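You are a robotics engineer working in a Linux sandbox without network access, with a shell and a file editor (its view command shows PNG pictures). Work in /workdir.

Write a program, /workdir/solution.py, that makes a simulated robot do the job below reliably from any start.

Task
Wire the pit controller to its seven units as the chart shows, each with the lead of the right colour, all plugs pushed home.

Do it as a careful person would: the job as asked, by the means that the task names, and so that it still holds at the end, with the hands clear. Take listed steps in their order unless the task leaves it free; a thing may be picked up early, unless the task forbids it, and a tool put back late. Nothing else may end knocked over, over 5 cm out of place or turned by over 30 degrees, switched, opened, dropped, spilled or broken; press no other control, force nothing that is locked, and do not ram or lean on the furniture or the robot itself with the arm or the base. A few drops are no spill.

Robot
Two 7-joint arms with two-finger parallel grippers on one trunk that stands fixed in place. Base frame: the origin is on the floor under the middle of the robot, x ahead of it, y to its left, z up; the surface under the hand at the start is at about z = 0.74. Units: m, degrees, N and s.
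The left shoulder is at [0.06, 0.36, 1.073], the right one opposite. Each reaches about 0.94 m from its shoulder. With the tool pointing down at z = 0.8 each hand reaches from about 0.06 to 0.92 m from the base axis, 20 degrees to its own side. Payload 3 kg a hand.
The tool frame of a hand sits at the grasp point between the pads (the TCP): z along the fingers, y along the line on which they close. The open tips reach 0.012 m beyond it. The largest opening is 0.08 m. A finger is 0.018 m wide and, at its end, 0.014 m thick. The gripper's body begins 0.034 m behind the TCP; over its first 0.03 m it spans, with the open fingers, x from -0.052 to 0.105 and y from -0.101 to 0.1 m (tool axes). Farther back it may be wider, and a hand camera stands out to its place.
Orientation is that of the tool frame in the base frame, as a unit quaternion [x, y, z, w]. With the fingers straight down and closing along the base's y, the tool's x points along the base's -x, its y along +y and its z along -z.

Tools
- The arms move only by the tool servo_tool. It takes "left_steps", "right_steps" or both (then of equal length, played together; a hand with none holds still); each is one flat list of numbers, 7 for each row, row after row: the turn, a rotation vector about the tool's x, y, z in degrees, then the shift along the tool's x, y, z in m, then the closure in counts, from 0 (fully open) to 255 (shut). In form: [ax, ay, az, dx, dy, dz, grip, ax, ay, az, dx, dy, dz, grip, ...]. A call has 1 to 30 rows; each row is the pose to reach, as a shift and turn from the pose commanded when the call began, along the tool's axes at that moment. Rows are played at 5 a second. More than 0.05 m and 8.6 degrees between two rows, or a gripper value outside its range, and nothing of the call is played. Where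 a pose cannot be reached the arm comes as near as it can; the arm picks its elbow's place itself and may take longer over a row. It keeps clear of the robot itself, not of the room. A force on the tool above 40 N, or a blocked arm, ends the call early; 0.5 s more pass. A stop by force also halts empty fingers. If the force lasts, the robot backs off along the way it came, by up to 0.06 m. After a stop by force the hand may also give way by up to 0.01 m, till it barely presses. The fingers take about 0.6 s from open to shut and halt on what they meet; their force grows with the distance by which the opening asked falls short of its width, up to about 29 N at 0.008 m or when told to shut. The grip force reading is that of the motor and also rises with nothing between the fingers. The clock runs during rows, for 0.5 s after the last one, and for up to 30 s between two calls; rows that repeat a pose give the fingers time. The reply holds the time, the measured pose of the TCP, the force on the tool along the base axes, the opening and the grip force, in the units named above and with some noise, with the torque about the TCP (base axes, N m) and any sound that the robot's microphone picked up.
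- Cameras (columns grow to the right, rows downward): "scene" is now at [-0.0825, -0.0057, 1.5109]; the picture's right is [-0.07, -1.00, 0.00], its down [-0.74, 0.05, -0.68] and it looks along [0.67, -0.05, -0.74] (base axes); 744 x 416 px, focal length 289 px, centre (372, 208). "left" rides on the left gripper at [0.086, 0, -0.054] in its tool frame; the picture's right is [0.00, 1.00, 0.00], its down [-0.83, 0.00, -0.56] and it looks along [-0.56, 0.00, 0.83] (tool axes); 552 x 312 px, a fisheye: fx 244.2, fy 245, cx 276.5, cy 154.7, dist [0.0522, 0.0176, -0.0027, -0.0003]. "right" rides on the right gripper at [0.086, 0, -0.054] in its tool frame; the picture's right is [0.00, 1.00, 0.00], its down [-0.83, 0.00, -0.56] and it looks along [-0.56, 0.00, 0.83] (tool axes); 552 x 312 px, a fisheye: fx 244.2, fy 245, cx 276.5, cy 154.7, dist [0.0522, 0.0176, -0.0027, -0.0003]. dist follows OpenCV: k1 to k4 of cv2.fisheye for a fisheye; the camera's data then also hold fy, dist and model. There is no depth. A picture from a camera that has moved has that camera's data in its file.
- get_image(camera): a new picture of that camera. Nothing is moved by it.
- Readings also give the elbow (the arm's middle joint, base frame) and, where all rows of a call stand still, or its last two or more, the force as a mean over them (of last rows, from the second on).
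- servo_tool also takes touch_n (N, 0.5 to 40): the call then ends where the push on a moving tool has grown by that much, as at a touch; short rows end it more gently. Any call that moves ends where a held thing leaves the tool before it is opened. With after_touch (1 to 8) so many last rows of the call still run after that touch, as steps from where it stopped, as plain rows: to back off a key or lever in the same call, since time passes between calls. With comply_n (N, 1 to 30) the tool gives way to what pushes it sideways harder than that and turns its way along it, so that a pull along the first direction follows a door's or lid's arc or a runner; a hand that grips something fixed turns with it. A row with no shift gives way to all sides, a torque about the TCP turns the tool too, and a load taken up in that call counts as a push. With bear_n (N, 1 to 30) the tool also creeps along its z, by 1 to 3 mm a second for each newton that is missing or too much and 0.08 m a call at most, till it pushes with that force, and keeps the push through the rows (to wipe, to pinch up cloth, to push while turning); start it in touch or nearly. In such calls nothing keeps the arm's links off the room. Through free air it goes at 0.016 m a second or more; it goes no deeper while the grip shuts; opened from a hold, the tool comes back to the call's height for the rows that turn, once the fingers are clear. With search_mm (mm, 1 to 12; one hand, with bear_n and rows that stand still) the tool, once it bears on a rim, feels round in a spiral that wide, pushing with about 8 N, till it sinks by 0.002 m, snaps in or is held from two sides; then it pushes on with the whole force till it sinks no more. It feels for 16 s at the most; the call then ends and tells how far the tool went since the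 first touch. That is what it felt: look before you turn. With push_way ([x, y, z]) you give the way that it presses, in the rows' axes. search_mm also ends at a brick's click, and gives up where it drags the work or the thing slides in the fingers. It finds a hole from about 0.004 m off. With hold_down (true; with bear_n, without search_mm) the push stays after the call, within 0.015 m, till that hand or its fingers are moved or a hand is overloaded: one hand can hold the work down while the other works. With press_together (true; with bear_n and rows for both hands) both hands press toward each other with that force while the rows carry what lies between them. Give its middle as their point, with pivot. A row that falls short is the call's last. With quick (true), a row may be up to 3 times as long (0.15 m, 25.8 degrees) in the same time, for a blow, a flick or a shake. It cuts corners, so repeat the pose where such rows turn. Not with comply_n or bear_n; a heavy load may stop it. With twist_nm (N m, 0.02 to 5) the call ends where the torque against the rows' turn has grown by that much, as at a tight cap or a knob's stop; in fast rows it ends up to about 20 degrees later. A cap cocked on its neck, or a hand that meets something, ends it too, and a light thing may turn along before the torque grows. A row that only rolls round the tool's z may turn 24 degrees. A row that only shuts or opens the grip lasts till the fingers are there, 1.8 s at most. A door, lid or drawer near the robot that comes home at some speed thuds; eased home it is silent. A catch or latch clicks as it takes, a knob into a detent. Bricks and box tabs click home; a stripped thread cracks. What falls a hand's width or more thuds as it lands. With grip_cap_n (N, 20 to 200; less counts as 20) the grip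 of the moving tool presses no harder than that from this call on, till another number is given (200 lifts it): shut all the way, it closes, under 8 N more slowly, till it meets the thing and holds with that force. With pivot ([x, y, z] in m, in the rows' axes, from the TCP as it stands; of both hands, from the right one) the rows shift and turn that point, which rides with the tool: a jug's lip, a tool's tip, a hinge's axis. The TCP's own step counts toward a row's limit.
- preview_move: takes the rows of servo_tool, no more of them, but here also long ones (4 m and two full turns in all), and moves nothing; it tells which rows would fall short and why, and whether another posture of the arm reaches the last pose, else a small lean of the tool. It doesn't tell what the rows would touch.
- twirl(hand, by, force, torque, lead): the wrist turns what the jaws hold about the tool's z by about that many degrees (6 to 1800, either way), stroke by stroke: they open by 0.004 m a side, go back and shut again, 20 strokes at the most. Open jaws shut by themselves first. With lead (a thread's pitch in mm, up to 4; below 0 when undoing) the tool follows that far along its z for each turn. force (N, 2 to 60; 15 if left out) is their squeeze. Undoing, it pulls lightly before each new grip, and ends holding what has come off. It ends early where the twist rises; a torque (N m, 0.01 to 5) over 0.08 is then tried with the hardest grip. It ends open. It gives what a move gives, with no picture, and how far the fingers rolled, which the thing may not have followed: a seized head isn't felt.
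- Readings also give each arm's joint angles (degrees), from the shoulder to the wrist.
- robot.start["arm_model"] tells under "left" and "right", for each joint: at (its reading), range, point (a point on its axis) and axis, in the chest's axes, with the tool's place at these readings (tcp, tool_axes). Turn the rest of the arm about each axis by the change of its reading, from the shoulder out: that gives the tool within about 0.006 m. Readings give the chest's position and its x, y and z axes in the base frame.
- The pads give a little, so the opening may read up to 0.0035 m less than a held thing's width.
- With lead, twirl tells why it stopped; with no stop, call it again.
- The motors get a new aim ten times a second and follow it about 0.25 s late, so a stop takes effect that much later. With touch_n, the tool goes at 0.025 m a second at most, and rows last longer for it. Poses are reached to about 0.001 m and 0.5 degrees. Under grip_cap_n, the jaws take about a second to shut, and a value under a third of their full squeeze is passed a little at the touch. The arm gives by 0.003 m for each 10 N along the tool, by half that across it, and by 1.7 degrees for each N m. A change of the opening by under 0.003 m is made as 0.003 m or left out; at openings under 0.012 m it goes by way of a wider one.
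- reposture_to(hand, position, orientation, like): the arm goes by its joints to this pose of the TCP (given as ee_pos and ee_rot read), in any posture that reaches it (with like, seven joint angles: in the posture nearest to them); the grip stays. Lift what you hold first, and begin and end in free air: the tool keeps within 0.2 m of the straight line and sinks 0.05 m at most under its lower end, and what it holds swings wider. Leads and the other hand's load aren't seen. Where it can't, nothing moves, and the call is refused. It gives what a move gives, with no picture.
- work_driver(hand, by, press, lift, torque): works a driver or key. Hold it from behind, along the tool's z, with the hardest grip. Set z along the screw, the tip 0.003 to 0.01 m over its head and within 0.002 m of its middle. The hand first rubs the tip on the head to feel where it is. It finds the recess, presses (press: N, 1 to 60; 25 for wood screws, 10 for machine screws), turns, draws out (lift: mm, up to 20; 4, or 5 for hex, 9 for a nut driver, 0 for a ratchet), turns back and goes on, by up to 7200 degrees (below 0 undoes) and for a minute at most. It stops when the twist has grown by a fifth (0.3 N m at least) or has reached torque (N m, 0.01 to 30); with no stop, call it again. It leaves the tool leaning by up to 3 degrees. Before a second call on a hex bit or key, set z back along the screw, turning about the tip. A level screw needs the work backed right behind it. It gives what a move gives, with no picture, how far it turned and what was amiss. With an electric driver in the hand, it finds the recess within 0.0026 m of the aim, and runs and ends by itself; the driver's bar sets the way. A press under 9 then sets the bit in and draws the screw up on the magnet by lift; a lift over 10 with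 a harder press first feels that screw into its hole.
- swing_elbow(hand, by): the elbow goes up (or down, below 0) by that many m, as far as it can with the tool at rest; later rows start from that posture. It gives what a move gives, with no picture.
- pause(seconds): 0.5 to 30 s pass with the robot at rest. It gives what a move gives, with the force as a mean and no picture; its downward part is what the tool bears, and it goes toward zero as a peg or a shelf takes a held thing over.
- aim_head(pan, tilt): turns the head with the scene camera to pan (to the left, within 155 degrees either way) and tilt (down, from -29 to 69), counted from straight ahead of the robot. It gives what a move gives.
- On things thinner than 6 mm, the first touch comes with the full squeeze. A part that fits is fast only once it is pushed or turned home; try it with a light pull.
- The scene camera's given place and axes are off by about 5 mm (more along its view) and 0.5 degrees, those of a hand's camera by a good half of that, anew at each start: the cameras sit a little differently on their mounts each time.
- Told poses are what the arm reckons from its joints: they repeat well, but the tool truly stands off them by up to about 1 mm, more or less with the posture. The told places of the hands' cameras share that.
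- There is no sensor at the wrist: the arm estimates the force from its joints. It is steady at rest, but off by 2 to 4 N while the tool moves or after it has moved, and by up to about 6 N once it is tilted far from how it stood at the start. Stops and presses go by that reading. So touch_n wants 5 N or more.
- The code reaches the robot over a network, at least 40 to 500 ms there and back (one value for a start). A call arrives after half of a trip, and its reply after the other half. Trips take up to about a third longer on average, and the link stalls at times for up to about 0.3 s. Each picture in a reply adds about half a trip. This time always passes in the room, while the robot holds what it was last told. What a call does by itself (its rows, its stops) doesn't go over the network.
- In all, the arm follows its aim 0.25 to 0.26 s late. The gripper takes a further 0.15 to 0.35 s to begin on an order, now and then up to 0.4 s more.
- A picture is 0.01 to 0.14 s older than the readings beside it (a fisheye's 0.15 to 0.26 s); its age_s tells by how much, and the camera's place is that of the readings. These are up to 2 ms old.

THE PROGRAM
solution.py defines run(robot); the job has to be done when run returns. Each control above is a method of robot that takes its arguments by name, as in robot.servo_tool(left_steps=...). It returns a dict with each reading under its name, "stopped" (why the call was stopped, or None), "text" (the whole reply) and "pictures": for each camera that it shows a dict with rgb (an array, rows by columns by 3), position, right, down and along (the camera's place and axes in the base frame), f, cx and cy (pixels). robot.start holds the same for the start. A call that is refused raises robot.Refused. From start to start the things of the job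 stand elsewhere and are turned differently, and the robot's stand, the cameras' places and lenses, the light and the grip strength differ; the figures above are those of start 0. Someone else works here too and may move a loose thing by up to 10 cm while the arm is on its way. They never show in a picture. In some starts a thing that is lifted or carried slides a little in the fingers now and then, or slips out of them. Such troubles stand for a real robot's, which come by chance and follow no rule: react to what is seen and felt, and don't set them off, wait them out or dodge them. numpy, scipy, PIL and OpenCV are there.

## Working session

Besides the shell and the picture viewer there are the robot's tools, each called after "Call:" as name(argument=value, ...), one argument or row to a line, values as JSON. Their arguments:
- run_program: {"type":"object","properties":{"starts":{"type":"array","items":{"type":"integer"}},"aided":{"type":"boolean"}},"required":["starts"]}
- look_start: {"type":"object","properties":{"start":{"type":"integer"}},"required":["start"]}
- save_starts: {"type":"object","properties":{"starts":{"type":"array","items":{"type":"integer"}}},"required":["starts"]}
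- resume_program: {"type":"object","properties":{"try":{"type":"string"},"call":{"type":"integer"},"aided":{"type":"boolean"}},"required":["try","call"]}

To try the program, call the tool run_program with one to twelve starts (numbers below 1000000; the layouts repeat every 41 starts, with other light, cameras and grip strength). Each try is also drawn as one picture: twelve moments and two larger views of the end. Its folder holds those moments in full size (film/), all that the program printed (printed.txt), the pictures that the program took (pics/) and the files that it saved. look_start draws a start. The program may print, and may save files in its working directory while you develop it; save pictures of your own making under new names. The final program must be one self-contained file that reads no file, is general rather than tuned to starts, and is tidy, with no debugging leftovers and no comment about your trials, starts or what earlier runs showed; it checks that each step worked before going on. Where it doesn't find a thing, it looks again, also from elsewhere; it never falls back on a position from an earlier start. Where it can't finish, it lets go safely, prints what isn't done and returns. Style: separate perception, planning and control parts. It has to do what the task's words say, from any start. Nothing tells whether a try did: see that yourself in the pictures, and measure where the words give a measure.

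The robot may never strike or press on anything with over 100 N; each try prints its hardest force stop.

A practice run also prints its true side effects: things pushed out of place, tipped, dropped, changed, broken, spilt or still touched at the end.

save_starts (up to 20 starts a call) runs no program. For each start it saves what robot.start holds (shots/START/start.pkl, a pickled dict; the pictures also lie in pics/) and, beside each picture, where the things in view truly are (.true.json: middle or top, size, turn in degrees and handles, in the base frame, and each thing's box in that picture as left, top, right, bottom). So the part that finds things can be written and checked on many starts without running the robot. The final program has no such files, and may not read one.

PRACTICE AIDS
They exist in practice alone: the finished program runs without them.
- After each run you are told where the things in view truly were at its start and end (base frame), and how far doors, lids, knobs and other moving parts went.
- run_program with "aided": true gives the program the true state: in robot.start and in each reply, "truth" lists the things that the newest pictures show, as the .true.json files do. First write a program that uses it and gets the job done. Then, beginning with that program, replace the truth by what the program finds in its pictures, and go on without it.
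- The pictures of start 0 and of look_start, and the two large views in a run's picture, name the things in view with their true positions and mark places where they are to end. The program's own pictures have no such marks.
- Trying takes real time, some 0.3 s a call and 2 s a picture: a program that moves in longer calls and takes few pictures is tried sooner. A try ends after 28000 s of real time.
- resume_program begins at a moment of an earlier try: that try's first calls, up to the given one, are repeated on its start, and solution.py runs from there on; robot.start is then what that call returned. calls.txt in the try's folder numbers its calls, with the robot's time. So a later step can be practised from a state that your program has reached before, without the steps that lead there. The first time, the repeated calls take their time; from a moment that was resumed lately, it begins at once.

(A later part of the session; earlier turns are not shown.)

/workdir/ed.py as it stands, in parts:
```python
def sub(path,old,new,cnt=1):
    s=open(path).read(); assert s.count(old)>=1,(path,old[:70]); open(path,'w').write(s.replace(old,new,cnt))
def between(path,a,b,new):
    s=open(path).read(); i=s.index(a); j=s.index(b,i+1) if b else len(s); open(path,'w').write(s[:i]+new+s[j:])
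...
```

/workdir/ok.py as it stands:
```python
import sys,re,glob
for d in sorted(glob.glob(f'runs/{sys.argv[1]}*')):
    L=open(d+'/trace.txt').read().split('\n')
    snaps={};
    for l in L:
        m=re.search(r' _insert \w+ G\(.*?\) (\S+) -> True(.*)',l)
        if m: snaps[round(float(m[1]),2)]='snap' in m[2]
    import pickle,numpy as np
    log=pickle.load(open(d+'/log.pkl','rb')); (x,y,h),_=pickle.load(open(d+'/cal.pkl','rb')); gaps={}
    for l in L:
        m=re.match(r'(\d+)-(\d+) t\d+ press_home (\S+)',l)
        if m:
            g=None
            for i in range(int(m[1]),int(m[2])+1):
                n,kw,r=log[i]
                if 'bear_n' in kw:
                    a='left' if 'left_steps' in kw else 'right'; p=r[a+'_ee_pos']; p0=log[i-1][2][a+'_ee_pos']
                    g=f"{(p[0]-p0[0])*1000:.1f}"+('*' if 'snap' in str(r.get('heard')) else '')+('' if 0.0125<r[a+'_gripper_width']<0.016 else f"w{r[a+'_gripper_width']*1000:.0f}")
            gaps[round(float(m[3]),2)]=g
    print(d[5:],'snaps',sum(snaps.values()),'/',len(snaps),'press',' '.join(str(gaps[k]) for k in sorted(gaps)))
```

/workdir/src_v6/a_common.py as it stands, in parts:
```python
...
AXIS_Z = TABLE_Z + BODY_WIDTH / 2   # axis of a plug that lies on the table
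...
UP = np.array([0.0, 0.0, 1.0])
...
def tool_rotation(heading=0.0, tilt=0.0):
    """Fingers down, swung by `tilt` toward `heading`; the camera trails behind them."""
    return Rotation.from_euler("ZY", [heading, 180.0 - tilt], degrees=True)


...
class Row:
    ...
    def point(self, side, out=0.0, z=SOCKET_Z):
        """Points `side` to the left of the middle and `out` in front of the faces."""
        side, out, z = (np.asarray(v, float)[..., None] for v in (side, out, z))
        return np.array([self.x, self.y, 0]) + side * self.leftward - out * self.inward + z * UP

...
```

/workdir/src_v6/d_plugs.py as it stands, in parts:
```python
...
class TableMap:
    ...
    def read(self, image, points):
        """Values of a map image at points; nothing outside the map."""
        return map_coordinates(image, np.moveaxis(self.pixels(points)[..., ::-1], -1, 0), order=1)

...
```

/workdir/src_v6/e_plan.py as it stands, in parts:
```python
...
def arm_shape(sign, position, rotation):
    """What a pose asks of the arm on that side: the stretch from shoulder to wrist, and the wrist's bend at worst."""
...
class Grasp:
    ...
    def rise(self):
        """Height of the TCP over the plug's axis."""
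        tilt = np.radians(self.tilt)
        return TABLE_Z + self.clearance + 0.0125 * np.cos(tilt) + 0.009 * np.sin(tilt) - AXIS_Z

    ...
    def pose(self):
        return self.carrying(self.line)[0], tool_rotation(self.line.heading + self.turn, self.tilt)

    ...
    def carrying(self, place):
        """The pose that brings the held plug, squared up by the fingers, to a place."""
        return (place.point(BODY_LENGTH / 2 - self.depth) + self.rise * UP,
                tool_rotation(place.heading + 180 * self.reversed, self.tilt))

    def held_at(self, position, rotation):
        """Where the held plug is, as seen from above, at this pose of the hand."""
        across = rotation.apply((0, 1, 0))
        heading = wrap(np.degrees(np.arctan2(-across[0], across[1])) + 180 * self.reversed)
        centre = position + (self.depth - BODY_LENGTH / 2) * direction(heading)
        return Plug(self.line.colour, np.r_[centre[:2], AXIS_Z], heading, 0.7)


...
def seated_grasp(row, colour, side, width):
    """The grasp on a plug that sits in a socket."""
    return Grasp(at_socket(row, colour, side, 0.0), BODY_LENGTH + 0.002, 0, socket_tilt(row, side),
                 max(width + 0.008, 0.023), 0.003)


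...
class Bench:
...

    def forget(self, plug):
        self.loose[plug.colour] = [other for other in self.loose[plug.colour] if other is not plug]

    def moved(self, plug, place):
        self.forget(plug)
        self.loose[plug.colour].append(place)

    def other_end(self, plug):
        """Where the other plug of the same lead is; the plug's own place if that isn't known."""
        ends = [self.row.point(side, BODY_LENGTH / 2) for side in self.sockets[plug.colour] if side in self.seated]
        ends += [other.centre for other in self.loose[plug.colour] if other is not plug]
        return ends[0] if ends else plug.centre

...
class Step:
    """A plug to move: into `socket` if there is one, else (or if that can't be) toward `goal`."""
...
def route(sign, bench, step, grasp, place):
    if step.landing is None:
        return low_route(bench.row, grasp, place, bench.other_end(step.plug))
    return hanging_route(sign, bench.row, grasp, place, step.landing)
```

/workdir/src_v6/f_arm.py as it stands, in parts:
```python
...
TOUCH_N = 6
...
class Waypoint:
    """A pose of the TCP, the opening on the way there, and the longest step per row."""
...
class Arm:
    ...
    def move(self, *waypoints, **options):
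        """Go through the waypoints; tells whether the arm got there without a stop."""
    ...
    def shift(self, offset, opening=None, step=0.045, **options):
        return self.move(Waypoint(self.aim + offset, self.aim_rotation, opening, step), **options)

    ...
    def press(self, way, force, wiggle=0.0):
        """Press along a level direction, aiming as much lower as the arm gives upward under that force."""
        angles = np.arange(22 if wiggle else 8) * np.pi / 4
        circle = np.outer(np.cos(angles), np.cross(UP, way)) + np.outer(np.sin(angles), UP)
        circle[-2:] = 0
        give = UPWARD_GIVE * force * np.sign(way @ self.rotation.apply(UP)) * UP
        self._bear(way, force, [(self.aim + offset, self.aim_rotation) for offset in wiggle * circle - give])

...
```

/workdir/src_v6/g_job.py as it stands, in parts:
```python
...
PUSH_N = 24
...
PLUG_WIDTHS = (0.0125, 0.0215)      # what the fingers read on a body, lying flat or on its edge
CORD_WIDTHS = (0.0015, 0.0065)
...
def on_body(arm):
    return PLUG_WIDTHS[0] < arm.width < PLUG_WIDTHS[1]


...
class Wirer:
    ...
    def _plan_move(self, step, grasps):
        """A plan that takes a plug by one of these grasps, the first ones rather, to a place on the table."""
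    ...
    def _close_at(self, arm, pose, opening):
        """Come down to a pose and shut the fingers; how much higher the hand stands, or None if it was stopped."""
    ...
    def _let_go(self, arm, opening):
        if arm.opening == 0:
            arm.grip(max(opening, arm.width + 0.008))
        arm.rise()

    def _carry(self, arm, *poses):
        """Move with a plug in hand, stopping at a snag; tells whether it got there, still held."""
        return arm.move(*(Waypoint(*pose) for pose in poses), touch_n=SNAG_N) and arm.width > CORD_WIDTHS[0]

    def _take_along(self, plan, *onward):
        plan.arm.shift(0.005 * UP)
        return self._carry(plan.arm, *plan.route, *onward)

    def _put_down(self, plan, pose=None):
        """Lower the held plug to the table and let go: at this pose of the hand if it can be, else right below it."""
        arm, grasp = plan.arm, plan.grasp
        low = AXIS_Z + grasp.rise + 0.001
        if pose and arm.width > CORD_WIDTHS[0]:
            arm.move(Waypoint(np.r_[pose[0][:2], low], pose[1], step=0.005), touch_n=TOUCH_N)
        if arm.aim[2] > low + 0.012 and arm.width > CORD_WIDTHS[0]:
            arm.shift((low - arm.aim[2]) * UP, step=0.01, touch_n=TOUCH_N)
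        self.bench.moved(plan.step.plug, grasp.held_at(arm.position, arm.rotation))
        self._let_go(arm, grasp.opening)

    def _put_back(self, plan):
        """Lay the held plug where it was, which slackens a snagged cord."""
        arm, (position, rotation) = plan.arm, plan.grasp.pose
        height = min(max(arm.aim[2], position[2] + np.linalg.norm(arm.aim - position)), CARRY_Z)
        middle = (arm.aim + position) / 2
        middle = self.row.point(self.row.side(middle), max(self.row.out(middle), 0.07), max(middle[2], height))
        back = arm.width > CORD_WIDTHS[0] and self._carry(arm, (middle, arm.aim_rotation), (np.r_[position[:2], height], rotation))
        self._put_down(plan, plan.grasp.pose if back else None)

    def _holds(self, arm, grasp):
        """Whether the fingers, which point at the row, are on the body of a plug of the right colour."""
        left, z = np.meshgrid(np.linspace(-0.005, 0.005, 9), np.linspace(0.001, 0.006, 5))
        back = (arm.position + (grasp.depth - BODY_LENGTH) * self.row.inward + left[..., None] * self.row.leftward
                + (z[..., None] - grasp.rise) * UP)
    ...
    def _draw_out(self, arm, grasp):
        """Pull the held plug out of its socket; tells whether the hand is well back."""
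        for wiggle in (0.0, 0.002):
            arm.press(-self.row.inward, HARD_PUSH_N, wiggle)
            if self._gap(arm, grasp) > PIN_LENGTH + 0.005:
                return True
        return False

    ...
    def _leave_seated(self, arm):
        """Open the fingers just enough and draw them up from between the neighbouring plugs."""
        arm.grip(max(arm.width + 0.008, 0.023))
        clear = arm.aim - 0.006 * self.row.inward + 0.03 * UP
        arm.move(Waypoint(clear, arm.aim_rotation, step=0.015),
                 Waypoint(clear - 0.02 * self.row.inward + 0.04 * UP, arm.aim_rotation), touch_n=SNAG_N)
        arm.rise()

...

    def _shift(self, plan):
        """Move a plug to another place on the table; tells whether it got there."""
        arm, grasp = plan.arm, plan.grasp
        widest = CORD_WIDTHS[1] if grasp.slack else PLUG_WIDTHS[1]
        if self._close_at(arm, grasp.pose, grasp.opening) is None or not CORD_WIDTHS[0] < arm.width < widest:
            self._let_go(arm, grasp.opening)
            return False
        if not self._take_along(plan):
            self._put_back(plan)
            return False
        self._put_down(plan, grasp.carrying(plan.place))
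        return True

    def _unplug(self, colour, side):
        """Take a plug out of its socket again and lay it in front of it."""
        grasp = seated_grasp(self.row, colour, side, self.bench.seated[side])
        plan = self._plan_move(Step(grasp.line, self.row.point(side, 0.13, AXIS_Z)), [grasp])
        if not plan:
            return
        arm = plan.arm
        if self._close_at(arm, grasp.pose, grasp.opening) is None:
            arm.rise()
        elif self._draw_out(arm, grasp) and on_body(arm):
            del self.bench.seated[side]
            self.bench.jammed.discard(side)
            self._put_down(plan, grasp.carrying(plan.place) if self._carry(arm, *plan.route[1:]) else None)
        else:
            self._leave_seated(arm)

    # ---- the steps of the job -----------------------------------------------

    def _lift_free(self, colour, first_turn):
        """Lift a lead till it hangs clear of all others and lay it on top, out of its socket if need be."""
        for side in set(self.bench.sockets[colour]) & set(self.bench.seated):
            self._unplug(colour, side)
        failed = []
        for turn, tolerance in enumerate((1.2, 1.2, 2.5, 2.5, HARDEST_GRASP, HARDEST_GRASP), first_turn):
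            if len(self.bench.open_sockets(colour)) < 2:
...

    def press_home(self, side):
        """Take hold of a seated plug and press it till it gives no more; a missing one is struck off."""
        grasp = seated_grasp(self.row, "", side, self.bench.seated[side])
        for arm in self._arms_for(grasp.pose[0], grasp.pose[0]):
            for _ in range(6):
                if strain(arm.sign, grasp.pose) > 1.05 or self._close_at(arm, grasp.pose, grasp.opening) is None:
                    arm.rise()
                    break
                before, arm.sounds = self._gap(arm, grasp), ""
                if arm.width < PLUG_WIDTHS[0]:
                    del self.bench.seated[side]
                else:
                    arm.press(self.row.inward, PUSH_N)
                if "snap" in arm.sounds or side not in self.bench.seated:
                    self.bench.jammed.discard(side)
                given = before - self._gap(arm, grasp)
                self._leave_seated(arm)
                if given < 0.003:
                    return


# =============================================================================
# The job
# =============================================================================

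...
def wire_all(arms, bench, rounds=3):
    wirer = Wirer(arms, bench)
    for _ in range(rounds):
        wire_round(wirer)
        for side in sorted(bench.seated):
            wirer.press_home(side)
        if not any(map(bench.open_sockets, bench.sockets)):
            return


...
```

```bash
cd /workdir && python3 - <<'E'
import numpy as np
src=''.join(open(f'src/{f}').read() for f in sorted(__import__('os').listdir('src')) if f[1]=='_'); exec(src)
for x,z in ((.539,.757),(.539,.762),(.519,.769),(.526,.795),(.519,.797),(.519,.825)):
    print(x,z,np.round(arm_shape(-1,np.array([x,-.463,z]),tool_rotation(0,30)),2))
E
cat ed.py
```

```text
0.539 0.757 [  0.36 -31.62]
0.539 0.762 [  0.36 -31.08]
0.519 0.769 [  0.34 -32.6 ]
0.526 0.795 [  0.33 -28.57]
0.519 0.797 [  0.32 -29.05]
0.519 0.825 [  0.31 -25.02]
def sub(path,old,new,cnt=1):
    s=open(path).read(); assert s.count(old)>=1,(path,old[:70]); open(path,'w').write(s.replace(old,new,cnt))
def between(path,a,b,new):
    s=open(path).read(); i=s.index(a); j=s.index(b,i+1) if b else len(s); open(path,'w').write(s[:i]+new+s[j:])
A,B,C,D,E,F,G=['src/'+n for n in ('a_common.py','b_row.py','c_chart.py','d_plugs.py','e_plan.py','f_arm.py','g_job.py')]
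```

```bash
cd /workdir && python3 - <<'E'
import pickle,glob,re,numpy as np,os,collections
S=collections.Counter()
for d in sorted(glob.glob('runs/0*')):
    if not os.path.exists(d+'/trace.txt') or not os.path.exists(d+'/log.pkl') or int(d[5:8])<12: continue
    log=pickle.load(open(d+'/log.pkl','rb'))
    for i,(n,kw,r) in enumerate(log):
        h=str(r.get('heard') or '')
        if h: S[h]+=1
        if ('pop' in h and 'bear_n' not in kw) or 'thud' in h: print(d[5:],i,h,end=' | ')
print(S)
E
```

```text
012_start55 392 thud | 017_start91 265 thud | 023_start151 331 thud | 023_start152 448 thud | 024_start101 282 pop | 024_start94 462 thud | Counter({'snap': 756, 'pop': 6, 'thud': 5})
```

```bash
cd /workdir && python3 - <<'E'
from ed import *
between(G,"    def _take_along(","    def _put_back(",'''    def _take_along(self, plan, *onward):
        """Lift the plug, draw it back as far as the wrist allows, and carry it along its route."""
        drawn_back, *way = plan.route
        plan.arm.shift(0.005 * UP)
        self._carry(plan.arm, drawn_back)
        return not plan.arm.stopped and self._carry(plan.arm, *way, *onward)

    def _put_down(self, plan, pose=None):
        """Lower the held plug to the table and let go: at this pose of the hand if it can be, else right below it.

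        A plug that comes down on another one, such as its own other end dragged along, is laid beside it.
        """
        arm, grasp, plug = plan.arm, plan.grasp, plan.step.plug
        low = AXIS_Z + grasp.rise + 0.001
        if pose and arm.width > CORD_WIDTHS[0]:
            arm.move(Waypoint(np.r_[pose[0][:2], low], pose[1], step=0.005), touch_n=TOUCH_N)
        if arm.aim[2] > low + 0.02 and arm.width > CORD_WIDTHS[0]:
            arm.shift((low - arm.aim[2]) * UP, step=0.01, touch_n=TOUCH_N)
        if low + 0.009 < arm.aim[2] < low + 0.02 and on_body(arm):
            away = np.copysign(0.035, self.row.side(plug.centre) - self.row.side(self.bench.other_end(plug)))
            above = arm.aim + 0.012 * UP
            beside = above + away * self.row.leftward
            self._carry(arm, (above, arm.aim_rotation), (beside, arm.aim_rotation))
            arm.shift((low - arm.aim[2]) * UP, step=0.005, touch_n=TOUCH_N)
        self.bench.moved(plug, grasp.held_at(arm.position, arm.rotation))
        self._let_go(arm, grasp.opening)

''')
between(G,"    def _shift(","    # ---- the steps of the job",'''    def _shift(self, plan):
        """Move a plug to another place on the table; tells whether it got there."""
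        arm, grasp = plan.arm, plan.grasp
        widest = CORD_WIDTHS[1] if grasp.slack else PLUG_WIDTHS[1]
        if self._close_at(arm, grasp.pose, grasp.opening) is None or not CORD_WIDTHS[0] < arm.width < widest:
            self._let_go(arm, grasp.opening)
            return False
        arm.sounds = ""
        arrived = self._take_along(plan)
        if arrived:
            self._put_down(plan, grasp.carrying(plan.place))
        else:
            self._put_back(plan)
        if "pop" in arm.sounds:     # a seated plug has come out
            self.press_all_home()
        return arrived

    def _unplug(self, colour, side):
        """Take a plug out of its socket again and lay it in front of it."""
        grasp = seated_grasp(self.row, colour, side, self.bench.seated[side])
        plan = self._plan_move(Step(grasp.line, self.row.point(side, 0.13, AXIS_Z)), [grasp])
        if not plan:
            return
        arm = plan.arm
        if self._close_at(arm, grasp.pose, grasp.opening) is None:
            arm.rise()
        elif self._draw_out(arm, grasp):
            self.bench.unseat(side)
            self._put_down(plan, grasp.carrying(plan.place) if self._carry(arm, *plan.route[1:]) else None)
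        else:
            self._leave_seated(arm)

''')
sub(G,"""                    del self.bench.seated[side]
                else:
                    arm.press(self.row.inward, PUSH_N)
                if "snap" in arm.sounds or side not in self.bench.seated:
""","""                    self.bench.unseat(side)
                else:
                    arm.press(self.row.inward, PUSH_N)
                if "snap" in arm.sounds:
""")
sub(G,"    def press_home(self, side):","    def _press_home(self, side):")
sub(G,"""                if given < 0.003:
                    return
""","""                if given < 0.003:
                    return

    def press_all_home(self):
        for side in sorted(self.bench.seated):
            self._press_home(side)
""")
sub(G,"""        for side in sorted(bench.seated):
            wirer.press_home(side)
""","""        wirer.press_all_home()
""")
sub(E,"""    def forget(self, plug):""","""    def unseat(self, side):
        del self.seated[side]
        self.jammed.discard(side)

    def forget(self, plug):""")
E
sed -i 's/press_home (/_press_home (/' ok.py; grep -n "press_home" ok.py tr.sh; cat tr.sh | head -20
```

```text
ok.py:11:        m=re.match(r'(\d+)-(\d+) t\d+ _press_home (\S+)',l)
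tr.sh:29:    elif n=='press_home':
#!/bin/bash
# tr.sh RUN [all]: short trace, one line per operation
python3 - "$@" <<'P'
import sys,re
L=open(f'/workdir/runs/{sys.argv[1]}/trace.txt').read().split('\n'); cur=''; out=[]; order=''
def sh(s): return re.sub(r'(?<![0-9])0\.([0-9])',r'.\1',s).replace('turn0 ','').replace('tilt30 ','').replace('tilt0','V').replace('stopped in row','STOP')
for l in L:
    m=re.match(r'(\d+)-(\d+) t(\d+) (\w+) (.*?)-> (.*)',l)
    if not m:
        if l: out.append((1,l[:150]))
        continue
    a,b,t,n,args,res=m.groups(); r=res.split('|')[0].strip(); ex=res.split('|')[1] if '|' in res else ''
    ex=re.sub(r'stopped in row.*','STOP',ex).replace('snap','').strip()
    if n=='wiring_order':
        if not order.endswith(r[1:]): out.append((1,r))
        order=r
    elif n=='_find':
        if cur: out.append((1,cur))
        cur=f'{a} {r.strip("()")}' if r!='None' else f'{a} {args} notfound'; bad=r=='None'
    elif n=='_close_at' and r=='None': cur+=f' close!{ex}'; bad=1
```

```bash
cd /workdir && python3 - <<'E'
from ed import *
sub(G,"""        elif self._draw_out(arm, grasp):
            self.bench.unseat(side)
""","""        elif arm.width < PLUG_WIDTHS[0]:
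            self.bench.unseat(side)
            self._leave_seated(arm)
        elif self._draw_out(arm, grasp) and on_body(arm):
            self.bench.unseat(side)
""")
E
sed -i "s/n=='press_home'/n=='_press_home'/" tr.sh; ./build.sh; cat src/b_row.py src/c_chart.py
```

```text
1921 solution.py
# =============================================================================
# Perception: the row of sockets
# =============================================================================

def grey(image):
    return image.mean(axis=-1).astype(np.float32)


def port_sides():
    return (3 - np.arange(len(PORTS))) * SOCKET_PITCH


def controller_pattern(step):
    """The lower part of the controller's face with the table before it, and its heights."""
    half = CONTROLLER_WIDTH / 2
    sides = np.arange(half + 0.04, -half - 0.04, -step)
    heights = np.arange(SOCKET_Z + 0.032, TABLE_Z - 0.02, -step)
    side, z = np.meshgrid(sides, heights)
    pattern = np.where((abs(side) < half) & (z > TABLE_Z), 0.0, 1.0)
    for port in port_sides():
        pattern[np.hypot(side - port, z - SOCKET_Z) < DISC_RADIUS] = 0.8
        pattern[(abs(side - port) < 0.008) & (z > SOCKET_Z + 0.013)] = 0.6
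    return cv2.GaussianBlur(pattern.astype(np.float32), (0, 0), 1.0), sides, heights


def locate_controller(view, near=None, step=0.002):
    """Rough place of the row, and how well the controller's face matches there (0 to 1)."""
    pattern, sides, heights = controller_pattern(step)
    if near is None:
        xs, ys = np.arange(0.45, 1.0, step), np.arange(0.7, -0.7, -step)
    else:
        xs, ys = near.x + np.arange(-0.03, 0.03, step), near.y + np.arange(0.21, -0.21, -step)
    y, z = np.meshgrid(ys, heights)
    best = (None, -1.0)
    for x in xs:
        strip = grey(view.sample(np.stack([np.full_like(y, x), y, z], axis=-1)))
        match = cv2.matchTemplate(strip, pattern, cv2.TM_CCOEFF_NORMED)[0]
        if match.max() > best[1]:
            best = (Row(x, ys[match.argmax()] - sides[0]), match.max())
    return best


def disc_match(view, row, sides, heights):
    """Likeness of the face plane to a light socket disc (dark ones are negative), on a grid."""
    step = abs(sides[1] - sides[0])
    pad = int(round((DISC_RADIUS + 0.003) / step))
    offsets = np.arange(-pad, pad + 1) * step
    radius = np.hypot(*np.meshgrid(offsets, offsets))
    disc = (0.5 + 0.5 * np.tanh((DISC_RADIUS - radius) / 0.001)).astype(np.float32)
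    ring = ((radius > 0.0055) & (radius < DISC_RADIUS + 0.003)).astype(np.float32)
    side, z = np.meshgrid(sides[0] + np.arange(-pad, len(sides) + pad) * step,
                          heights[0] + np.arange(-pad, len(heights) + pad) * step)
    points = row.point(side, 0.0, z)
    match = cv2.matchTemplate(grey(view.sample(points)), disc, cv2.TM_CCOEFF_NORMED, mask=ring)
    whole = cv2.erode(view.sees(points).astype(np.uint8), np.ones(disc.shape, np.uint8))
    return np.where(np.isfinite(match) & (whole[pad:-pad, pad:-pad] > 0), match, 0.0)


def find_unit_sockets(views, row):
    """Offsets along the row of the dark discs on either side of the controller, left first."""
    sides = np.arange(-0.6, 0.6, 0.001)
    heights = SOCKET_Z + np.arange(-0.008, 0.0081, 0.001)
    found = []
    for view in views:
        match = (-disc_match(view, row, sides, heights)).max(axis=0)
        match[abs(sides) < CONTROLLER_WIDTH / 2 + 0.015] = 0
        while match.max() > 0.85:
            side = sides[match.argmax()]
            found.append((np.linalg.norm(row.point(side) - view.origin), side))
            match[abs(sides - side) < 0.03] = 0
    units = []
    for _, side in sorted(found):
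        if all(abs(side - other) > 0.03 for other in units):
            units.append(side)
    return np.array(sorted(units, reverse=True))


def measure_disc(view, row, side, reach):
    """Pixel of the middle of the socket disc within `reach` of its expected place, or None."""
    to_camera = view.origin - row.point(side)
    distance = np.linalg.norm(to_camera)
    if distance > 0.36 or -to_camera @ row.inward < 0.5 * distance:
        return None
    offsets = np.arange(-reach, reach + 1e-6, 0.0005)
    match = disc_match(view, row, side + offsets, SOCKET_Z + offsets)
    if abs(side) > CONTROLLER_WIDTH / 2:
        match = -match
    i, j = np.unravel_index(match.argmax(), match.shape)
    if match[i, j] < 0.88 or not (0 < i < len(offsets) - 1 and 0 < j < len(offsets) - 1):
        return None

    def peak(a, b, c):
        return 0.0005 * 0.5 * (a - c) / min(a - 2 * b + c, -1e-9)

    return view.project(row.point(side + offsets[j] + peak(*match[i, j - 1:j + 2]), 0.0,
                                  SOCKET_Z + offsets[i] + peak(*match[i - 1:i + 2, j])))


def fit_row(views, row, unit_sides):
    """Fit the row, its units' sockets and the mounts of the hand cameras to all pictures.

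    `views` holds a list of pictures for each hand. Returns the row, the units' offsets,
    the mounts, and the pixel errors of each hand.
    """
    hands = list(views)
    spread = np.r_[np.full(3, np.radians(0.35)), np.full(3, 0.0025)]

    def unpack(v):
        mounts = {hand: v[4 + 6 * i:10 + 6 * i] * spread for i, hand in enumerate(hands)}
        for hand in hands:
            for view in views[hand]:
                view.set_mount(mounts[hand])
        return Row(*v[:3]), np.r_[port_sides(), v[4 + 6 * len(hands):]], mounts

    def pixel_errors(v, sightings):
        fitted, sides, _ = unpack(v)
        sockets = fitted.point(sides, 0.0, SOCKET_Z + v[3] * 0.0006)
        return {hand: np.concatenate([(view.project(sockets[k]) - pixels).ravel()
                                      for view, k, pixels in sightings[hand]] or [np.zeros(0)])
                for hand in hands}

    def residuals(v, sightings):
        errors = np.concatenate(list(pixel_errors(v, sightings).values())) / 0.5
        return np.r_[errors / (1 + (errors / 3) ** 2) ** 0.25, v[3:4 + 6 * len(hands)], v[2] / 3]

    v = np.r_[row.x, row.y, row.heading, 0.0, np.zeros(6 * len(hands)), unit_sides]
    for reach in (0.012, 0.004):
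        row, sides, _ = unpack(v)
        sightings = {hand: [] for hand in hands}
        for hand in hands:
            for view in views[hand]:
                pixels = [measure_disc(view, row, side, reach) for side in sides]
                seen = [k for k, pixel in enumerate(pixels) if pixel is not None]
                if seen:
                    sightings[hand].append((view, seen, np.array([pixels[k] for k in seen])))
        v = least_squares(residuals, v, args=(sightings,), x_scale="jac").x
    row, sides, mounts = unpack(v)
    return row, sides[len(PORTS):], mounts, pixel_errors(v, sightings)


# =============================================================================
# Perception: colours and the chart
# =============================================================================

TINTS = {"red": (3.0, 0.65), "yellow": (48.0, 0.74), "green": (134.0, 0.46),    # hue, saturation
         "blue": (218.0, 0.65), "purple": (276.0, 0.44)}
COLOURS = (*TINTS, "black", "white")

CHART_LINE_PITCH = 0.0332
CHART_TILE = (0.040, 0.026)         # the dark tile that bears a port's letter
CHART_BAR = (0.028, 0.180)          # the colour bar and the unit's name,
CHART_NAME = (0.190, 0.343)         # as distances from the middle of the tile


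def ramp(values, zero, one):
    return np.clip((values - zero) / (one - zero), 0.0, 1.0)


def colour_shares(relative):
    """Share (0 to 1) of each lead colour in pixels given relative to a neutral ground."""
    hue, saturation, _ = cv2.split(cv2.cvtColor(relative.astype(np.float32), cv2.COLOR_RGB2HSV))
    level = grey(relative)
    tinted = ramp(np.ptp(relative, axis=-1), 0.06, 0.14)
    shares = {name: tinted * ramp(saturation / full, 0.3, 0.7) * ramp(abs(wrap(hue - centre)), 34.0, 22.0)
              for name, (centre, full) in TINTS.items()}
    neutral = 1 - tinted * ramp(saturation, 0.12, 0.25)
    shares["black"] = neutral * ramp(level, 0.72, 0.55)
    shares["white"] = neutral * ramp(level, 1.17, 1.33)
    return shares


def locate_chart(view, row, step=0.002):
    """Side, height and distance (`out`) of the first letter tile of the chart, or None."""
    side, drop = np.meshgrid(np.arange(-0.045, 0.02, step),
                             np.arange(-0.02, len(PORTS) * CHART_LINE_PITCH - 0.012, step))
    pattern = np.ones(side.shape, np.float32)
    for line in range(len(PORTS)):
        across, down = abs(side), abs(drop - line * CHART_LINE_PITCH)
        pattern[(across < CHART_TILE[0] / 2) & (down < CHART_TILE[1] / 2)] = 0.0
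        pattern[(across < 0.008) & (down < 0.008)] = 0.45
    pattern = cv2.GaussianBlur(pattern, (0, 0), 0.8)
    sides, heights = np.arange(0.4, -0.3, -step), np.arange(1.25, 0.8, -step)
    grid_side, grid_z = np.meshgrid(sides, heights)
    best, tile = 0.7, None
    for out in np.arange(-0.10, -0.26, -0.005):
        image = grey(view.sample(row.point(grid_side, out, grid_z)))
        _, score, _, (j, i) = cv2.minMaxLoc(cv2.matchTemplate(image, pattern, cv2.TM_CCOEFF_NORMED))
        if score > best:
            best, tile = score, (sides[j] + side[0, 0], heights[i] + drop[0, 0], out)
    return tile


def face_patch(view, row, sides, heights, out, step):
    """An upright patch parallel to the faces, between two sides and two heights."""
    side, z = np.meshgrid(np.arange(*sides, -step), np.arange(*heights, -step))
    return view.sample(row.point(side, out, z))


def split_words(patch):
    """Cut a line of dark print into its words, each with a small margin."""
    ink = ramp(patch, np.percentile(patch, 80), np.percentile(patch, 3))
    rows = np.flatnonzero(ink.mean(axis=1) > 0.4 * ink.mean(axis=1).max())
    columns = np.flatnonzero(ink[rows].max(axis=0) > 0.5)
    words = np.split(columns, np.flatnonzero(np.diff(columns) > 0.33 * len(rows)) + 1)
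    return [(patch[max(rows[0] - 2, 0):rows[-1] + 3, max(word[0] - 2, 0):word[-1] + 3], len(rows))
            for word in words if len(word) > len(rows)]


def word_match(word, height, label):
    """Best likeness of a word, at any size of print, to a part of a unit's label."""
    best = 0.0
    for scale in np.geomspace(13, 30, 24) / height:
        resized = cv2.resize(word, None, fx=scale, fy=scale, interpolation=cv2.INTER_LINEAR)
        if resized.shape[0] < label.shape[0] and resized.shape[1] < label.shape[1]:
            best = max(best, cv2.matchTemplate(label, resized, cv2.TM_CCOEFF_NORMED).max())
    return best


def unit_label(views, row, side):
    """The print above a unit's socket, from the picture that faces it best."""
    def slant(view):
        way = row.point(side) - view.origin
        return np.linalg.norm(way) ** 2 / (way @ row.inward) ** 1.5

    corners = row.point(side + np.array([-0.04, 0.04]), 0.0, UNIT_TOP)
    view = min(views, key=lambda v: slant(v) + (not v.sees(corners).all()))
    patch = face_patch(view, row, (side + 0.042, side - 0.042), (UNIT_TOP + 0.004, SOCKET_Z + 0.008),
                       0.0, 0.0005)
    return cv2.GaussianBlur(grey(patch), (0, 0), 1.0)


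def read_chart(view, row, labels):
    """For each port, the colour of its lead and the index of its unit's label; or None."""
    tile = locate_chart(view, row)
    if tile is None:
        return None
    side, top, out = tile
    colour_fit = np.zeros((len(PORTS), len(COLOURS)))
    name_fit = np.zeros((len(PORTS), len(labels)))
    for line in range(len(PORTS)):
        z = top - line * CHART_LINE_PITCH
        name = face_patch(view, row, side - np.array(CHART_NAME), (z + 0.014, z - 0.014), out, 0.0005)
        bar = face_patch(view, row, side - np.array(CHART_BAR), (z + 0.005, z - 0.005), out, 0.001)
        paper = np.percentile(name.reshape(-1, 3), 80, axis=0)
        shares = colour_shares(np.median(bar, axis=(0, 1), keepdims=True) / (0.72 * paper))
        colour_fit[line] = [shares[colour].item() for colour in COLOURS]
        words = split_words(grey(name))
        if words:
            name_fit[line] = [np.mean([word_match(*word, label) for word in words]) for label in labels]
    lines, colours = linear_sum_assignment(-colour_fit)
    _, units = linear_sum_assignment(-name_fit)
    if colour_fit[lines, colours].min() < 0.3 or name_fit[lines, units].min() < 0.6:
        return None
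    return [(COLOURS[colour], unit) for colour, unit in zip(colours, units)]
```

Call:
run_program(
  starts=[103,101,193,169,187,192,182,144,133,155],
)

```text
start 103: the program ran to its end; ended at 1688 s after 608 calls; force stops 1, the hardest at 41 N; side effects: none; picture: runs/025_start103/film.png
truly, at the start (base frame, m): black lead middle [0.432, 0.011, 0.743]; black plug middle [0.562, 0.055, 0.747], turned -83.0 degrees; black plug middle [0.569, 0.001, 0.747], turned -83.0 degrees; red lead middle [0.433, -0.162, 0.745]; red plug middle [0.569, -0.17, 0.747], turned -104.0 degrees; red plug middle [0.556, -0.223, 0.748], turned -105.0 degrees; yellow lead middle [0.453, 0.302, 0.743]; yellow plug middle [0.589, 0.313, 0.747], turned -97.0 degrees; yellow plug middle [0.583, 0.259, 0.747], turned -97.0 degrees; purple lead middle [0.435, -0.414, 0.743]; purple plug middle [0.564, -0.367, 0.747], turned -81.0 degrees; purple plug middle [0.572, -0.421, 0.747], turned -81.0 degrees; green lead middle [0.515, -0.274, 0.743]; green plug middle [0.643, -0.256, 0.747], turned -94.0 degrees; green plug middle [0.639, -0.31, 0.747], turned -94.0 degrees; blue lead middle [0.501, 0.178, 0.743]
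truly, at the end (base frame, m): black lead middle [0.573, 0.153, 0.757]; black plug middle [0.671, 0.31, 0.78], turned -90.0 degrees; black plug middle [0.671, -0.003, 0.78], turned -90.0 degrees; red lead middle [0.555, 0.086, 0.759]; red plug middle [0.671, 0.21, 0.78], turned -91.0 degrees; red plug middle [0.671, -0.039, 0.78], turned -90.0 degrees; yellow lead middle [0.54, 0.078, 0.758]; yellow plug middle [0.671, 0.115, 0.78], turned -90.0 degrees; yellow plug middle [0.671, 0.033, 0.78], turned -90.0 degrees; purple lead middle [0.543, -0.184, 0.758]; purple plug middle [0.671, -0.111, 0.78], turned -90.0 degrees; purple plug middle [0.671, -0.255, 0.78], turned -90.0 degrees; green lead middle [0.557, -0.204, 0.758]; green plug middle [0.663, -0.075, 0.78], turned -90.0 degrees; green plug middle [0.663, -0.33, 0.78], turned -90.0 degrees; blue lead middle [0.551, -0.29, 0.759]
All plugs are home.

start 101: the program ran to its end; ended at 2046 s after 755 calls; force stops 0; side effects: none; picture: runs/025_start101/film.png
truly, at the start (base frame, m): black lead middle [0.433, 0.043, 0.744]; black plug middle [0.552, 0.116, 0.747], turned -70.0 degrees; black plug middle [0.567, 0.064, 0.747], turned -71.0 degrees; red lead middle [0.463, -0.167, 0.744]; red plug middle [0.6, -0.127, 0.747], turned -83.0 degrees; red plug middle [0.593, -0.175, 0.747], turned -80.0 degrees; yellow lead middle [0.466, 0.336, 0.743]; yellow plug middle [0.603, 0.336, 0.747], turned -101.0 degrees; yellow plug middle [0.592, 0.283, 0.747], turned -101.0 degrees; purple lead middle [0.516, -0.434, 0.743]; purple plug middle [0.613, -0.337, 0.747], turned -56.0 degrees; purple plug middle [0.643, -0.382, 0.747], turned -56.0 degrees; green lead middle [0.495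, -0.232, 0.744]; green plug middle [0.618, -0.224, 0.747], turned -97.0 degrees; green plug middle [0.621, -0.277, 0.747], turned -100.0 degrees; blue lead middle [0.443, 0.201, 0.743]
truly, at the end (base frame, m): black lead middle [0.571, 0.202, 0.759]; black plug middle [0.671, 0.36, 0.78], turned -90.0 degrees; black plug middle [0.671, 0.047, 0.78], turned -90.0 degrees; red lead middle [0.555, 0.135, 0.759]; red plug middle [0.671, 0.26, 0.78], turned -90.0 degrees; red plug middle [0.671, 0.011, 0.78], turned -90.0 degrees; yellow lead middle [0.54, 0.127, 0.759]; yellow plug middle [0.671, 0.165, 0.78], turned -90.0 degrees; yellow plug middle [0.671, 0.083, 0.78], turned -90.0 degrees; purple lead middle [0.543, -0.136, 0.758]; purple plug middle [0.671, -0.061, 0.78], turned -90.0 degrees; purple plug middle [0.671, -0.205, 0.78], turned -90.0 degrees; green lead middle [0.557, -0.156, 0.761]; green plug middle [0.663, -0.28, 0.78], turned 90.0 degrees; green plug middle [0.663, -0.025, 0.78], turned 90.0 degrees; blue lead middle [0.551, -0.243, 0.76]
All plugs are home.

start 193: the program ran to its end; ended at 1703 s after 658 calls; force stops 1, the hardest at 40 N; side effects: none; picture: runs/025_start193/film.png
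truly, at the start (base frame, m): black lead middle [0.365, 0.087, 0.746]; black plug middle [0.494, 0.122, 0.747], turned -91.0 degrees; black plug middle [0.504, 0.067, 0.748], turned -88.0 degrees; red lead middle [0.375, -0.147, 0.744]; red plug middle [0.51, -0.118, 0.747], turned -92.0 degrees; red plug middle [0.508, -0.172, 0.747], turned -86.0 degrees; yellow lead middle [0.304, 0.297, 0.743]; yellow plug middle [0.429, 0.353, 0.747], turned -77.0 degrees; yellow plug middle [0.441, 0.3, 0.747], turned -77.0 degrees; purple lead middle [0.382, -0.445, 0.743]; purple plug middle [0.493, -0.365, 0.747], turned -65.0 degrees; purple plug middle [0.515, -0.414, 0.747], turned -65.0 degrees; green lead middle [0.296, -0.209, 0.743]; green plug middle [0.402, -0.136, 0.747], turned -71.0 degrees; green plug middle [0.427, -0.196, 0.747], turned -74.0 degrees; blue lead middle [0.391, 0.249, 0.743]
truly, at the end (base frame, m): black lead middle [0.471, 0.203, 0.759]; black plug middle [0.571, 0.36, 0.78], turned -90.0 degrees; black plug middle [0.571, 0.047, 0.78], turned -89.0 degrees; red lead middle [0.455, 0.136, 0.76]; red plug middle [0.571, 0.26, 0.78], turned -91.0 degrees; red plug middle [0.571, 0.011, 0.78], turned -89.0 degrees; yellow lead middle [0.44, 0.12, 0.758]; yellow plug middle [0.571, 0.165, 0.78], turned -90.0 degrees; yellow plug middle [0.571, 0.083, 0.78], turned -89.0 degrees; purple lead middle [0.443, -0.135, 0.758]; purple plug middle [0.571, -0.061, 0.78], turned -89.0 degrees; purple plug middle [0.571, -0.205, 0.78], turned -89.0 degrees; green lead middle [0.457, -0.154, 0.758]; green plug middle [0.563, -0.025, 0.78], turned -89.0 degrees; green plug middle [0.563, -0.28, 0.78], turned -90.0 degrees; blue lead middle [0.452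, -0.255, 0.76]
All plugs are home.

start 169: the program ran to its end; ended at 1982 s after 763 calls; force stops 2, the hardest at 44 N; side effects: none; picture: runs/025_start169/film.png
truly, at the start (base frame, m): black lead middle [0.369, 0.059, 0.743]; black plug middle [0.508, 0.066, 0.747], turned -124.0 degrees; black plug middle [0.478, 0.021, 0.747], turned -124.0 degrees; red lead middle [0.34, -0.149, 0.743]; red plug middle [0.475, -0.175, 0.747], turned -112.0 degrees; red plug middle [0.454, -0.225, 0.747], turned -112.0 degrees; yellow lead middle [0.347, 0.231, 0.743]; yellow plug middle [0.478, 0.27, 0.747], turned -85.0 degrees; yellow plug middle [0.483, 0.216, 0.747], turned -85.0 degrees; purple lead middle [0.392, -0.394, 0.744]; purple plug middle [0.519, -0.446, 0.747], turned -123.0 degrees; purple plug middle [0.488, -0.491, 0.747], turned -123.0 degrees; green lead middle [0.412, -0.321, 0.744]; green plug middle [0.525, -0.268, 0.747], turned -79.0 degrees; green plug middle [0.545, -0.319, 0.747], turned -78.0 degrees; blue lead middle [0.319, 0.114, 0.743]
truly, at the end (base frame, m): black lead middle [0.474, 0.148, 0.76]; black plug middle [0.571, 0.31, 0.78], turned -91.0 degrees; black plug middle [0.571, -0.003, 0.78], turned -89.0 degrees; red lead middle [0.455, 0.087, 0.761]; red plug middle [0.571, 0.21, 0.78], turned -90.0 degrees; red plug middle [0.571, -0.039, 0.78], turned -89.0 degrees; yellow lead middle [0.44, 0.07, 0.759]; yellow plug middle [0.571, 0.115, 0.78], turned -89.0 degrees; yellow plug middle [0.571, 0.033, 0.78], turned -89.0 degrees; purple lead middle [0.443, -0.186, 0.758]; purple plug middle [0.571, -0.111, 0.78], turned -89.0 degrees; purple plug middle [0.571, -0.255, 0.78], turned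 -89.0 degrees; green lead middle [0.456, -0.201, 0.759]; green plug middle [0.563, -0.075, 0.78], turned -89.0 degrees; green plug middle [0.563, -0.33, 0.78], turned -91.0 degrees; blue lead middle [0.45, -0.294, 0.76]
All plugs are home.

start 187: the program ran to its end; ended at 2053 s after 754 calls; force stops 0; side effects: none; picture: runs/025_start187/film.png
truly, at the start (base frame, m): black lead middle [0.331, 0.081, 0.743]; black plug middle [0.464, 0.113, 0.747], turned -88.0 degrees; black plug middle [0.466, 0.059, 0.747], turned -88.0 degrees; red lead middle [0.359, -0.146, 0.743]; red plug middle [0.496, -0.134, 0.747], turned -96.0 degrees; red plug middle [0.49, -0.188, 0.747], turned -96.0 degrees; yellow lead middle [0.406, 0.356, 0.743]; yellow plug middle [0.539, 0.327, 0.747], turned -114.0 degrees; yellow plug middle [0.517, 0.277, 0.747], turned -114.0 degrees; purple lead middle [0.334, -0.299, 0.744]; purple plug middle [0.462, -0.318, 0.748], turned -113.0 degrees; purple plug middle [0.455, -0.375, 0.747], turned -117.0 degrees; green lead middle [0.391, -0.262, 0.743]; green plug middle [0.514, -0.224, 0.747], turned -87.0 degrees; green plug middle [0.519, -0.278, 0.747], turned -85.0 degrees; blue lead middle [0.409, 0.172, 0.743]
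truly, at the end (base frame, m): black lead middle [0.472, 0.206, 0.76]; black plug middle [0.571, 0.36, 0.78], turned -90.0 degrees; black plug middle [0.571, 0.047, 0.78], turned -90.0 degrees; red lead middle [0.456, 0.135, 0.758]; red plug middle [0.571, 0.26, 0.78], turned -90.0 degrees; red plug middle [0.571, 0.011, 0.78], turned -89.0 degrees; yellow lead middle [0.44, 0.129, 0.759]; yellow plug middle [0.571, 0.165, 0.78], turned -90.0 degrees; yellow plug middle [0.571, 0.083, 0.78], turned -89.0 degrees; purple lead middle [0.443, -0.135, 0.758]; purple plug middle [0.571, -0.061, 0.78], turned -89.0 degrees; purple plug middle [0.571, -0.205, 0.78], turned -89.0 degrees; green lead middle [0.456, -0.154, 0.758]; green plug middle [0.563, -0.026, 0.78], turned -88.0 degrees; green plug middle [0.563, -0.28, 0.78], turned -90.0 degrees; blue lead middle [0.45, -0.245, 0.76]
All plugs are home.

start 192: the program ran to its end; ended at 2951 s after 1083 calls; force stops 2, the hardest at 43 N; side effects: none; picture: runs/025_start192/film.png
truly, at the start (base frame, m): black lead middle [0.403, -0.052, 0.744]; black plug middle [0.521, 0.018, 0.747], turned -73.0 degrees; black plug middle [0.539, -0.033, 0.747], turned -70.0 degrees; red lead middle [0.433, -0.181, 0.743]; red plug middle [0.566, -0.213, 0.747], turned -115.0 degrees; red plug middle [0.543, -0.262, 0.747], turned -115.0 degrees; yellow lead middle [0.416, 0.265, 0.743]; yellow plug middle [0.551, 0.29, 0.747], turned -91.0 degrees; yellow plug middle [0.55, 0.236, 0.747], turned -91.0 degrees; purple lead middle [0.387, -0.379, 0.744]; purple plug middle [0.513, -0.432, 0.748], turned -123.0 degrees; purple plug middle [0.483, -0.477, 0.748], turned -122.0 degrees; green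 lead middle [0.41, -0.385, 0.745]; green plug middle [0.516, -0.314, 0.747], turned -71.0 degrees; green plug middle [0.539, -0.365, 0.747], turned -68.0 degrees; blue lead middle [0.359, 0.092, 0.743]
truly, at the end (base frame, m): black lead middle [0.523, 0.102, 0.761]; black plug middle [0.621, 0.26, 0.78], turned -89.0 degrees; black plug middle [0.621, -0.053, 0.78], turned -91.0 degrees; red lead middle [0.504, 0.037, 0.761]; red plug middle [0.621, 0.16, 0.78], turned -91.0 degrees; red plug middle [0.621, -0.089, 0.78], turned -91.0 degrees; yellow lead middle [0.49, 0.03, 0.759]; yellow plug middle [0.621, 0.065, 0.78], turned -91.0 degrees; yellow plug middle [0.621, -0.017, 0.78], turned -91.0 degrees; purple lead middle [0.536, -0.244, 0.762]; purple plug middle [0.621, -0.305, 0.78], turned 89.0 degrees; purple plug middle [0.621, -0.161, 0.78], turned 90.0 degrees; green lead middle [0.541, -0.252, 0.76]; green plug middle [0.613, -0.125, 0.78], turned 89.0 degrees; green plug middle [0.613, -0.38, 0.78], turned 89.0 degrees; blue lead middle [0.5, -0.342, 0.76]
All plugs are home.

start 182: the program ran to its end; ended at 2082 s after 696 calls; force stops 1, the hardest at 40 N; side effects: none; picture: runs/025_start182/film.png
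truly, at the start (base frame, m): black lead middle [0.312, 0.062, 0.743]; black plug middle [0.439, 0.115, 0.747], turned -79.0 degrees; black plug middle [0.449, 0.062, 0.747], turned -79.0 degrees; red lead middle [0.342, -0.174, 0.743]; red plug middle [0.475, -0.141, 0.747], turned -88.0 degrees; red plug middle [0.477, -0.195, 0.747], turned -88.0 degrees; yellow lead middle [0.355, 0.252, 0.743]; yellow plug middle [0.47, 0.326, 0.747], turned -69.0 degrees; yellow plug middle [0.489, 0.275, 0.747], turned -69.0 degrees; purple lead middle [0.304, -0.302, 0.744]; purple plug middle [0.439, -0.328, 0.748], turned -111.0 degrees; purple plug middle [0.418, -0.378, 0.747], turned -113.0 degrees; green lead middle [0.388, -0.269, 0.743]; green plug middle [0.512, -0.23, 0.747], turned -86.0 degrees; green plug middle [0.516, -0.284, 0.747], turned -86.0 degrees; blue lead middle [0.421, 0.265, 0.748]
truly, at the end (base frame, m): black lead middle [0.473, 0.203, 0.757]; black plug middle [0.571, 0.36, 0.78], turned -90.0 degrees; black plug middle [0.571, 0.047, 0.78], turned -90.0 degrees; red lead middle [0.455, 0.136, 0.759]; red plug middle [0.571, 0.26, 0.78], turned -91.0 degrees; red plug middle [0.571, 0.011, 0.78], turned -90.0 degrees; yellow lead middle [0.451, 0.128, 0.761]; yellow plug middle [0.571, 0.083, 0.78], turned -95.0 degrees; yellow plug middle [0.571, 0.165, 0.78], turned -91.0 degrees; purple lead middle [0.442, -0.134, 0.759]; purple plug middle [0.571, -0.061, 0.78], turned -90.0 degrees; purple plug middle [0.571, -0.205, 0.78], turned -90.0 degrees; green lead middle [0.458, -0.153, 0.757]; green plug middle [0.563, -0.025, 0.78], turned -90.0 degrees; green plug middle [0.563, -0.28, 0.78], turned -90.0 degrees; blue lead middle [0.45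, -0.239, 0.765]
All plugs are home.

start 144: the program ran to its end; ended at 1797 s after 684 calls; force stops 0; side effects: none; picture: runs/025_start144/film.png
truly, at the start (base frame, m): black lead middle [0.432, 0.011, 0.743]; black plug middle [0.562, 0.055, 0.747], turned -83.0 degrees; black plug middle [0.569, 0.001, 0.747], turned -83.0 degrees; red lead middle [0.433, -0.162, 0.745]; red plug middle [0.569, -0.17, 0.747], turned -104.0 degrees; red plug middle [0.556, -0.223, 0.748], turned -105.0 degrees; yellow lead middle [0.453, 0.302, 0.743]; yellow plug middle [0.589, 0.313, 0.747], turned -97.0 degrees; yellow plug middle [0.583, 0.259, 0.747], turned -97.0 degrees; purple lead middle [0.435, -0.414, 0.743]; purple plug middle [0.564, -0.367, 0.747], turned -81.0 degrees; purple plug middle [0.572, -0.421, 0.747], turned -81.0 degrees; green lead middle [0.515, -0.274, 0.743]; green plug middle [0.643, -0.256, 0.747], turned -94.0 degrees; green plug middle [0.639, -0.31, 0.747], turned -94.0 degrees; blue lead middle [0.501, 0.178, 0.743]
truly, at the end (base frame, m): black lead middle [0.573, 0.153, 0.758]; black plug middle [0.671, 0.31, 0.78], turned -90.0 degrees; black plug middle [0.671, -0.003, 0.78], turned -90.0 degrees; red lead middle [0.555, 0.086, 0.759]; red plug middle [0.671, 0.21, 0.78], turned -90.0 degrees; red plug middle [0.671, -0.039, 0.78], turned -90.0 degrees; yellow lead middle [0.54, 0.078, 0.758]; yellow plug middle [0.671, 0.115, 0.78], turned -91.0 degrees; yellow plug middle [0.671, 0.033, 0.78], turned -90.0 degrees; purple lead middle [0.542, -0.182, 0.758]; purple plug middle [0.671, -0.111, 0.78], turned -90.0 degrees; purple plug middle [0.671, -0.255, 0.78], turned -90.0 degrees; green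 lead middle [0.557, -0.204, 0.758]; green plug middle [0.663, -0.075, 0.78], turned -90.0 degrees; green plug middle [0.663, -0.33, 0.78], turned -90.0 degrees; blue lead middle [0.554, -0.284, 0.764]
All plugs are home.

start 133: the program ran to its end; ended at 2056 s after 746 calls; force stops 0; side effects: none; picture: runs/025_start133/film.png
truly, at the start (base frame, m): black lead middle [0.326, 0.088, 0.744]; black plug middle [0.462, 0.111, 0.748], turned -92.0 degrees; black plug middle [0.459, 0.057, 0.747], turned -92.0 degrees; red lead middle [0.374, -0.159, 0.743]; red plug middle [0.503, -0.112, 0.747], turned -81.0 degrees; red plug middle [0.511, -0.165, 0.747], turned -81.0 degrees; yellow lead middle [0.308, 0.255, 0.743]; yellow plug middle [0.405, 0.351, 0.747], turned -57.0 degrees; yellow plug middle [0.435, 0.306, 0.747], turned -57.0 degrees; purple lead middle [0.335, -0.335, 0.744]; purple plug middle [0.473, -0.339, 0.748], turned -100.0 degrees; purple plug middle [0.46, -0.386, 0.747], turned -100.0 degrees; green lead middle [0.356, -0.293, 0.744]; green plug middle [0.472, -0.238, 0.747], turned -75.0 degrees; green plug middle [0.486, -0.29, 0.747], turned -76.0 degrees; blue lead middle [0.388, 0.144, 0.743]
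truly, at the end (base frame, m): black lead middle [0.472, 0.203, 0.758]; black plug middle [0.571, 0.36, 0.78], turned -90.0 degrees; black plug middle [0.571, 0.047, 0.78], turned -89.0 degrees; red lead middle [0.456, 0.135, 0.758]; red plug middle [0.571, 0.26, 0.78], turned -90.0 degrees; red plug middle [0.571, 0.011, 0.78], turned -89.0 degrees; yellow lead middle [0.44, 0.118, 0.758]; yellow plug middle [0.571, 0.165, 0.78], turned -91.0 degrees; yellow plug middle [0.571, 0.083, 0.78], turned -89.0 degrees; purple lead middle [0.442, -0.128, 0.764]; purple plug middle [0.571, -0.061, 0.78], turned -89.0 degrees; purple plug middle [0.571, -0.205, 0.78], turned -82.0 degrees; green lead middle [0.471, -0.175, 0.771]; green plug middle [0.563, -0.026, 0.78], turned -89.0 degrees; green plug middle [0.563, -0.28, 0.78], turned -90.0 degrees; blue lead middle [0.461, -0.264, 0.772]
All plugs are home.

start 155: the program ran to its end; ended at 1629 s after 578 calls; force stops 0; side effects: none; picture: runs/025_start155/film.png
truly, at the start (base frame, m): black lead middle [0.374, 0.0, 0.743]; black plug middle [0.503, 0.047, 0.747], turned -81.0 degrees; black plug middle [0.511, -0.006, 0.747], turned -81.0 degrees; red lead middle [0.325, -0.253, 0.744]; red plug middle [0.423, -0.149, 0.747], turned -55.0 degrees; red plug middle [0.447, -0.207, 0.748], turned -50.0 degrees; yellow lead middle [0.294, 0.31, 0.743]; yellow plug middle [0.427, 0.28, 0.747], turned -114.0 degrees; yellow plug middle [0.405, 0.231, 0.747], turned -114.0 degrees; purple lead middle [0.298, -0.443, 0.743]; purple plug middle [0.423, -0.387, 0.747], turned -77.0 degrees; purple plug middle [0.435, -0.439, 0.747], turned -77.0 degrees; green lead middle [0.391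, -0.297, 0.743]; green plug middle [0.515, -0.264, 0.747], turned -87.0 degrees; green plug middle [0.519, -0.318, 0.747], turned -88.0 degrees; blue lead middle [0.407, 0.116, 0.743]
truly, at the end (base frame, m): black lead middle [0.473, 0.153, 0.758]; black plug middle [0.571, 0.31, 0.78], turned -90.0 degrees; black plug middle [0.571, -0.003, 0.78], turned -89.0 degrees; red lead middle [0.455, 0.085, 0.76]; red plug middle [0.571, 0.21, 0.78], turned -90.0 degrees; red plug middle [0.571, -0.039, 0.78], turned -90.0 degrees; yellow lead middle [0.44, 0.069, 0.759]; yellow plug middle [0.571, 0.115, 0.78], turned -89.0 degrees; yellow plug middle [0.571, 0.033, 0.78], turned -89.0 degrees; purple lead middle [0.443, -0.185, 0.758]; purple plug middle [0.571, -0.111, 0.78], turned -89.0 degrees; purple plug middle [0.571, -0.255, 0.78], turned -90.0 degrees; green lead middle [0.458, -0.204, 0.756]; green plug middle [0.563, -0.075, 0.78], turned -89.0 degrees; green plug middle [0.563, -0.33, 0.78], turned -90.0 degrees; blue lead middle [0.473, -0.292, 0.764]
All plugs are home.
```

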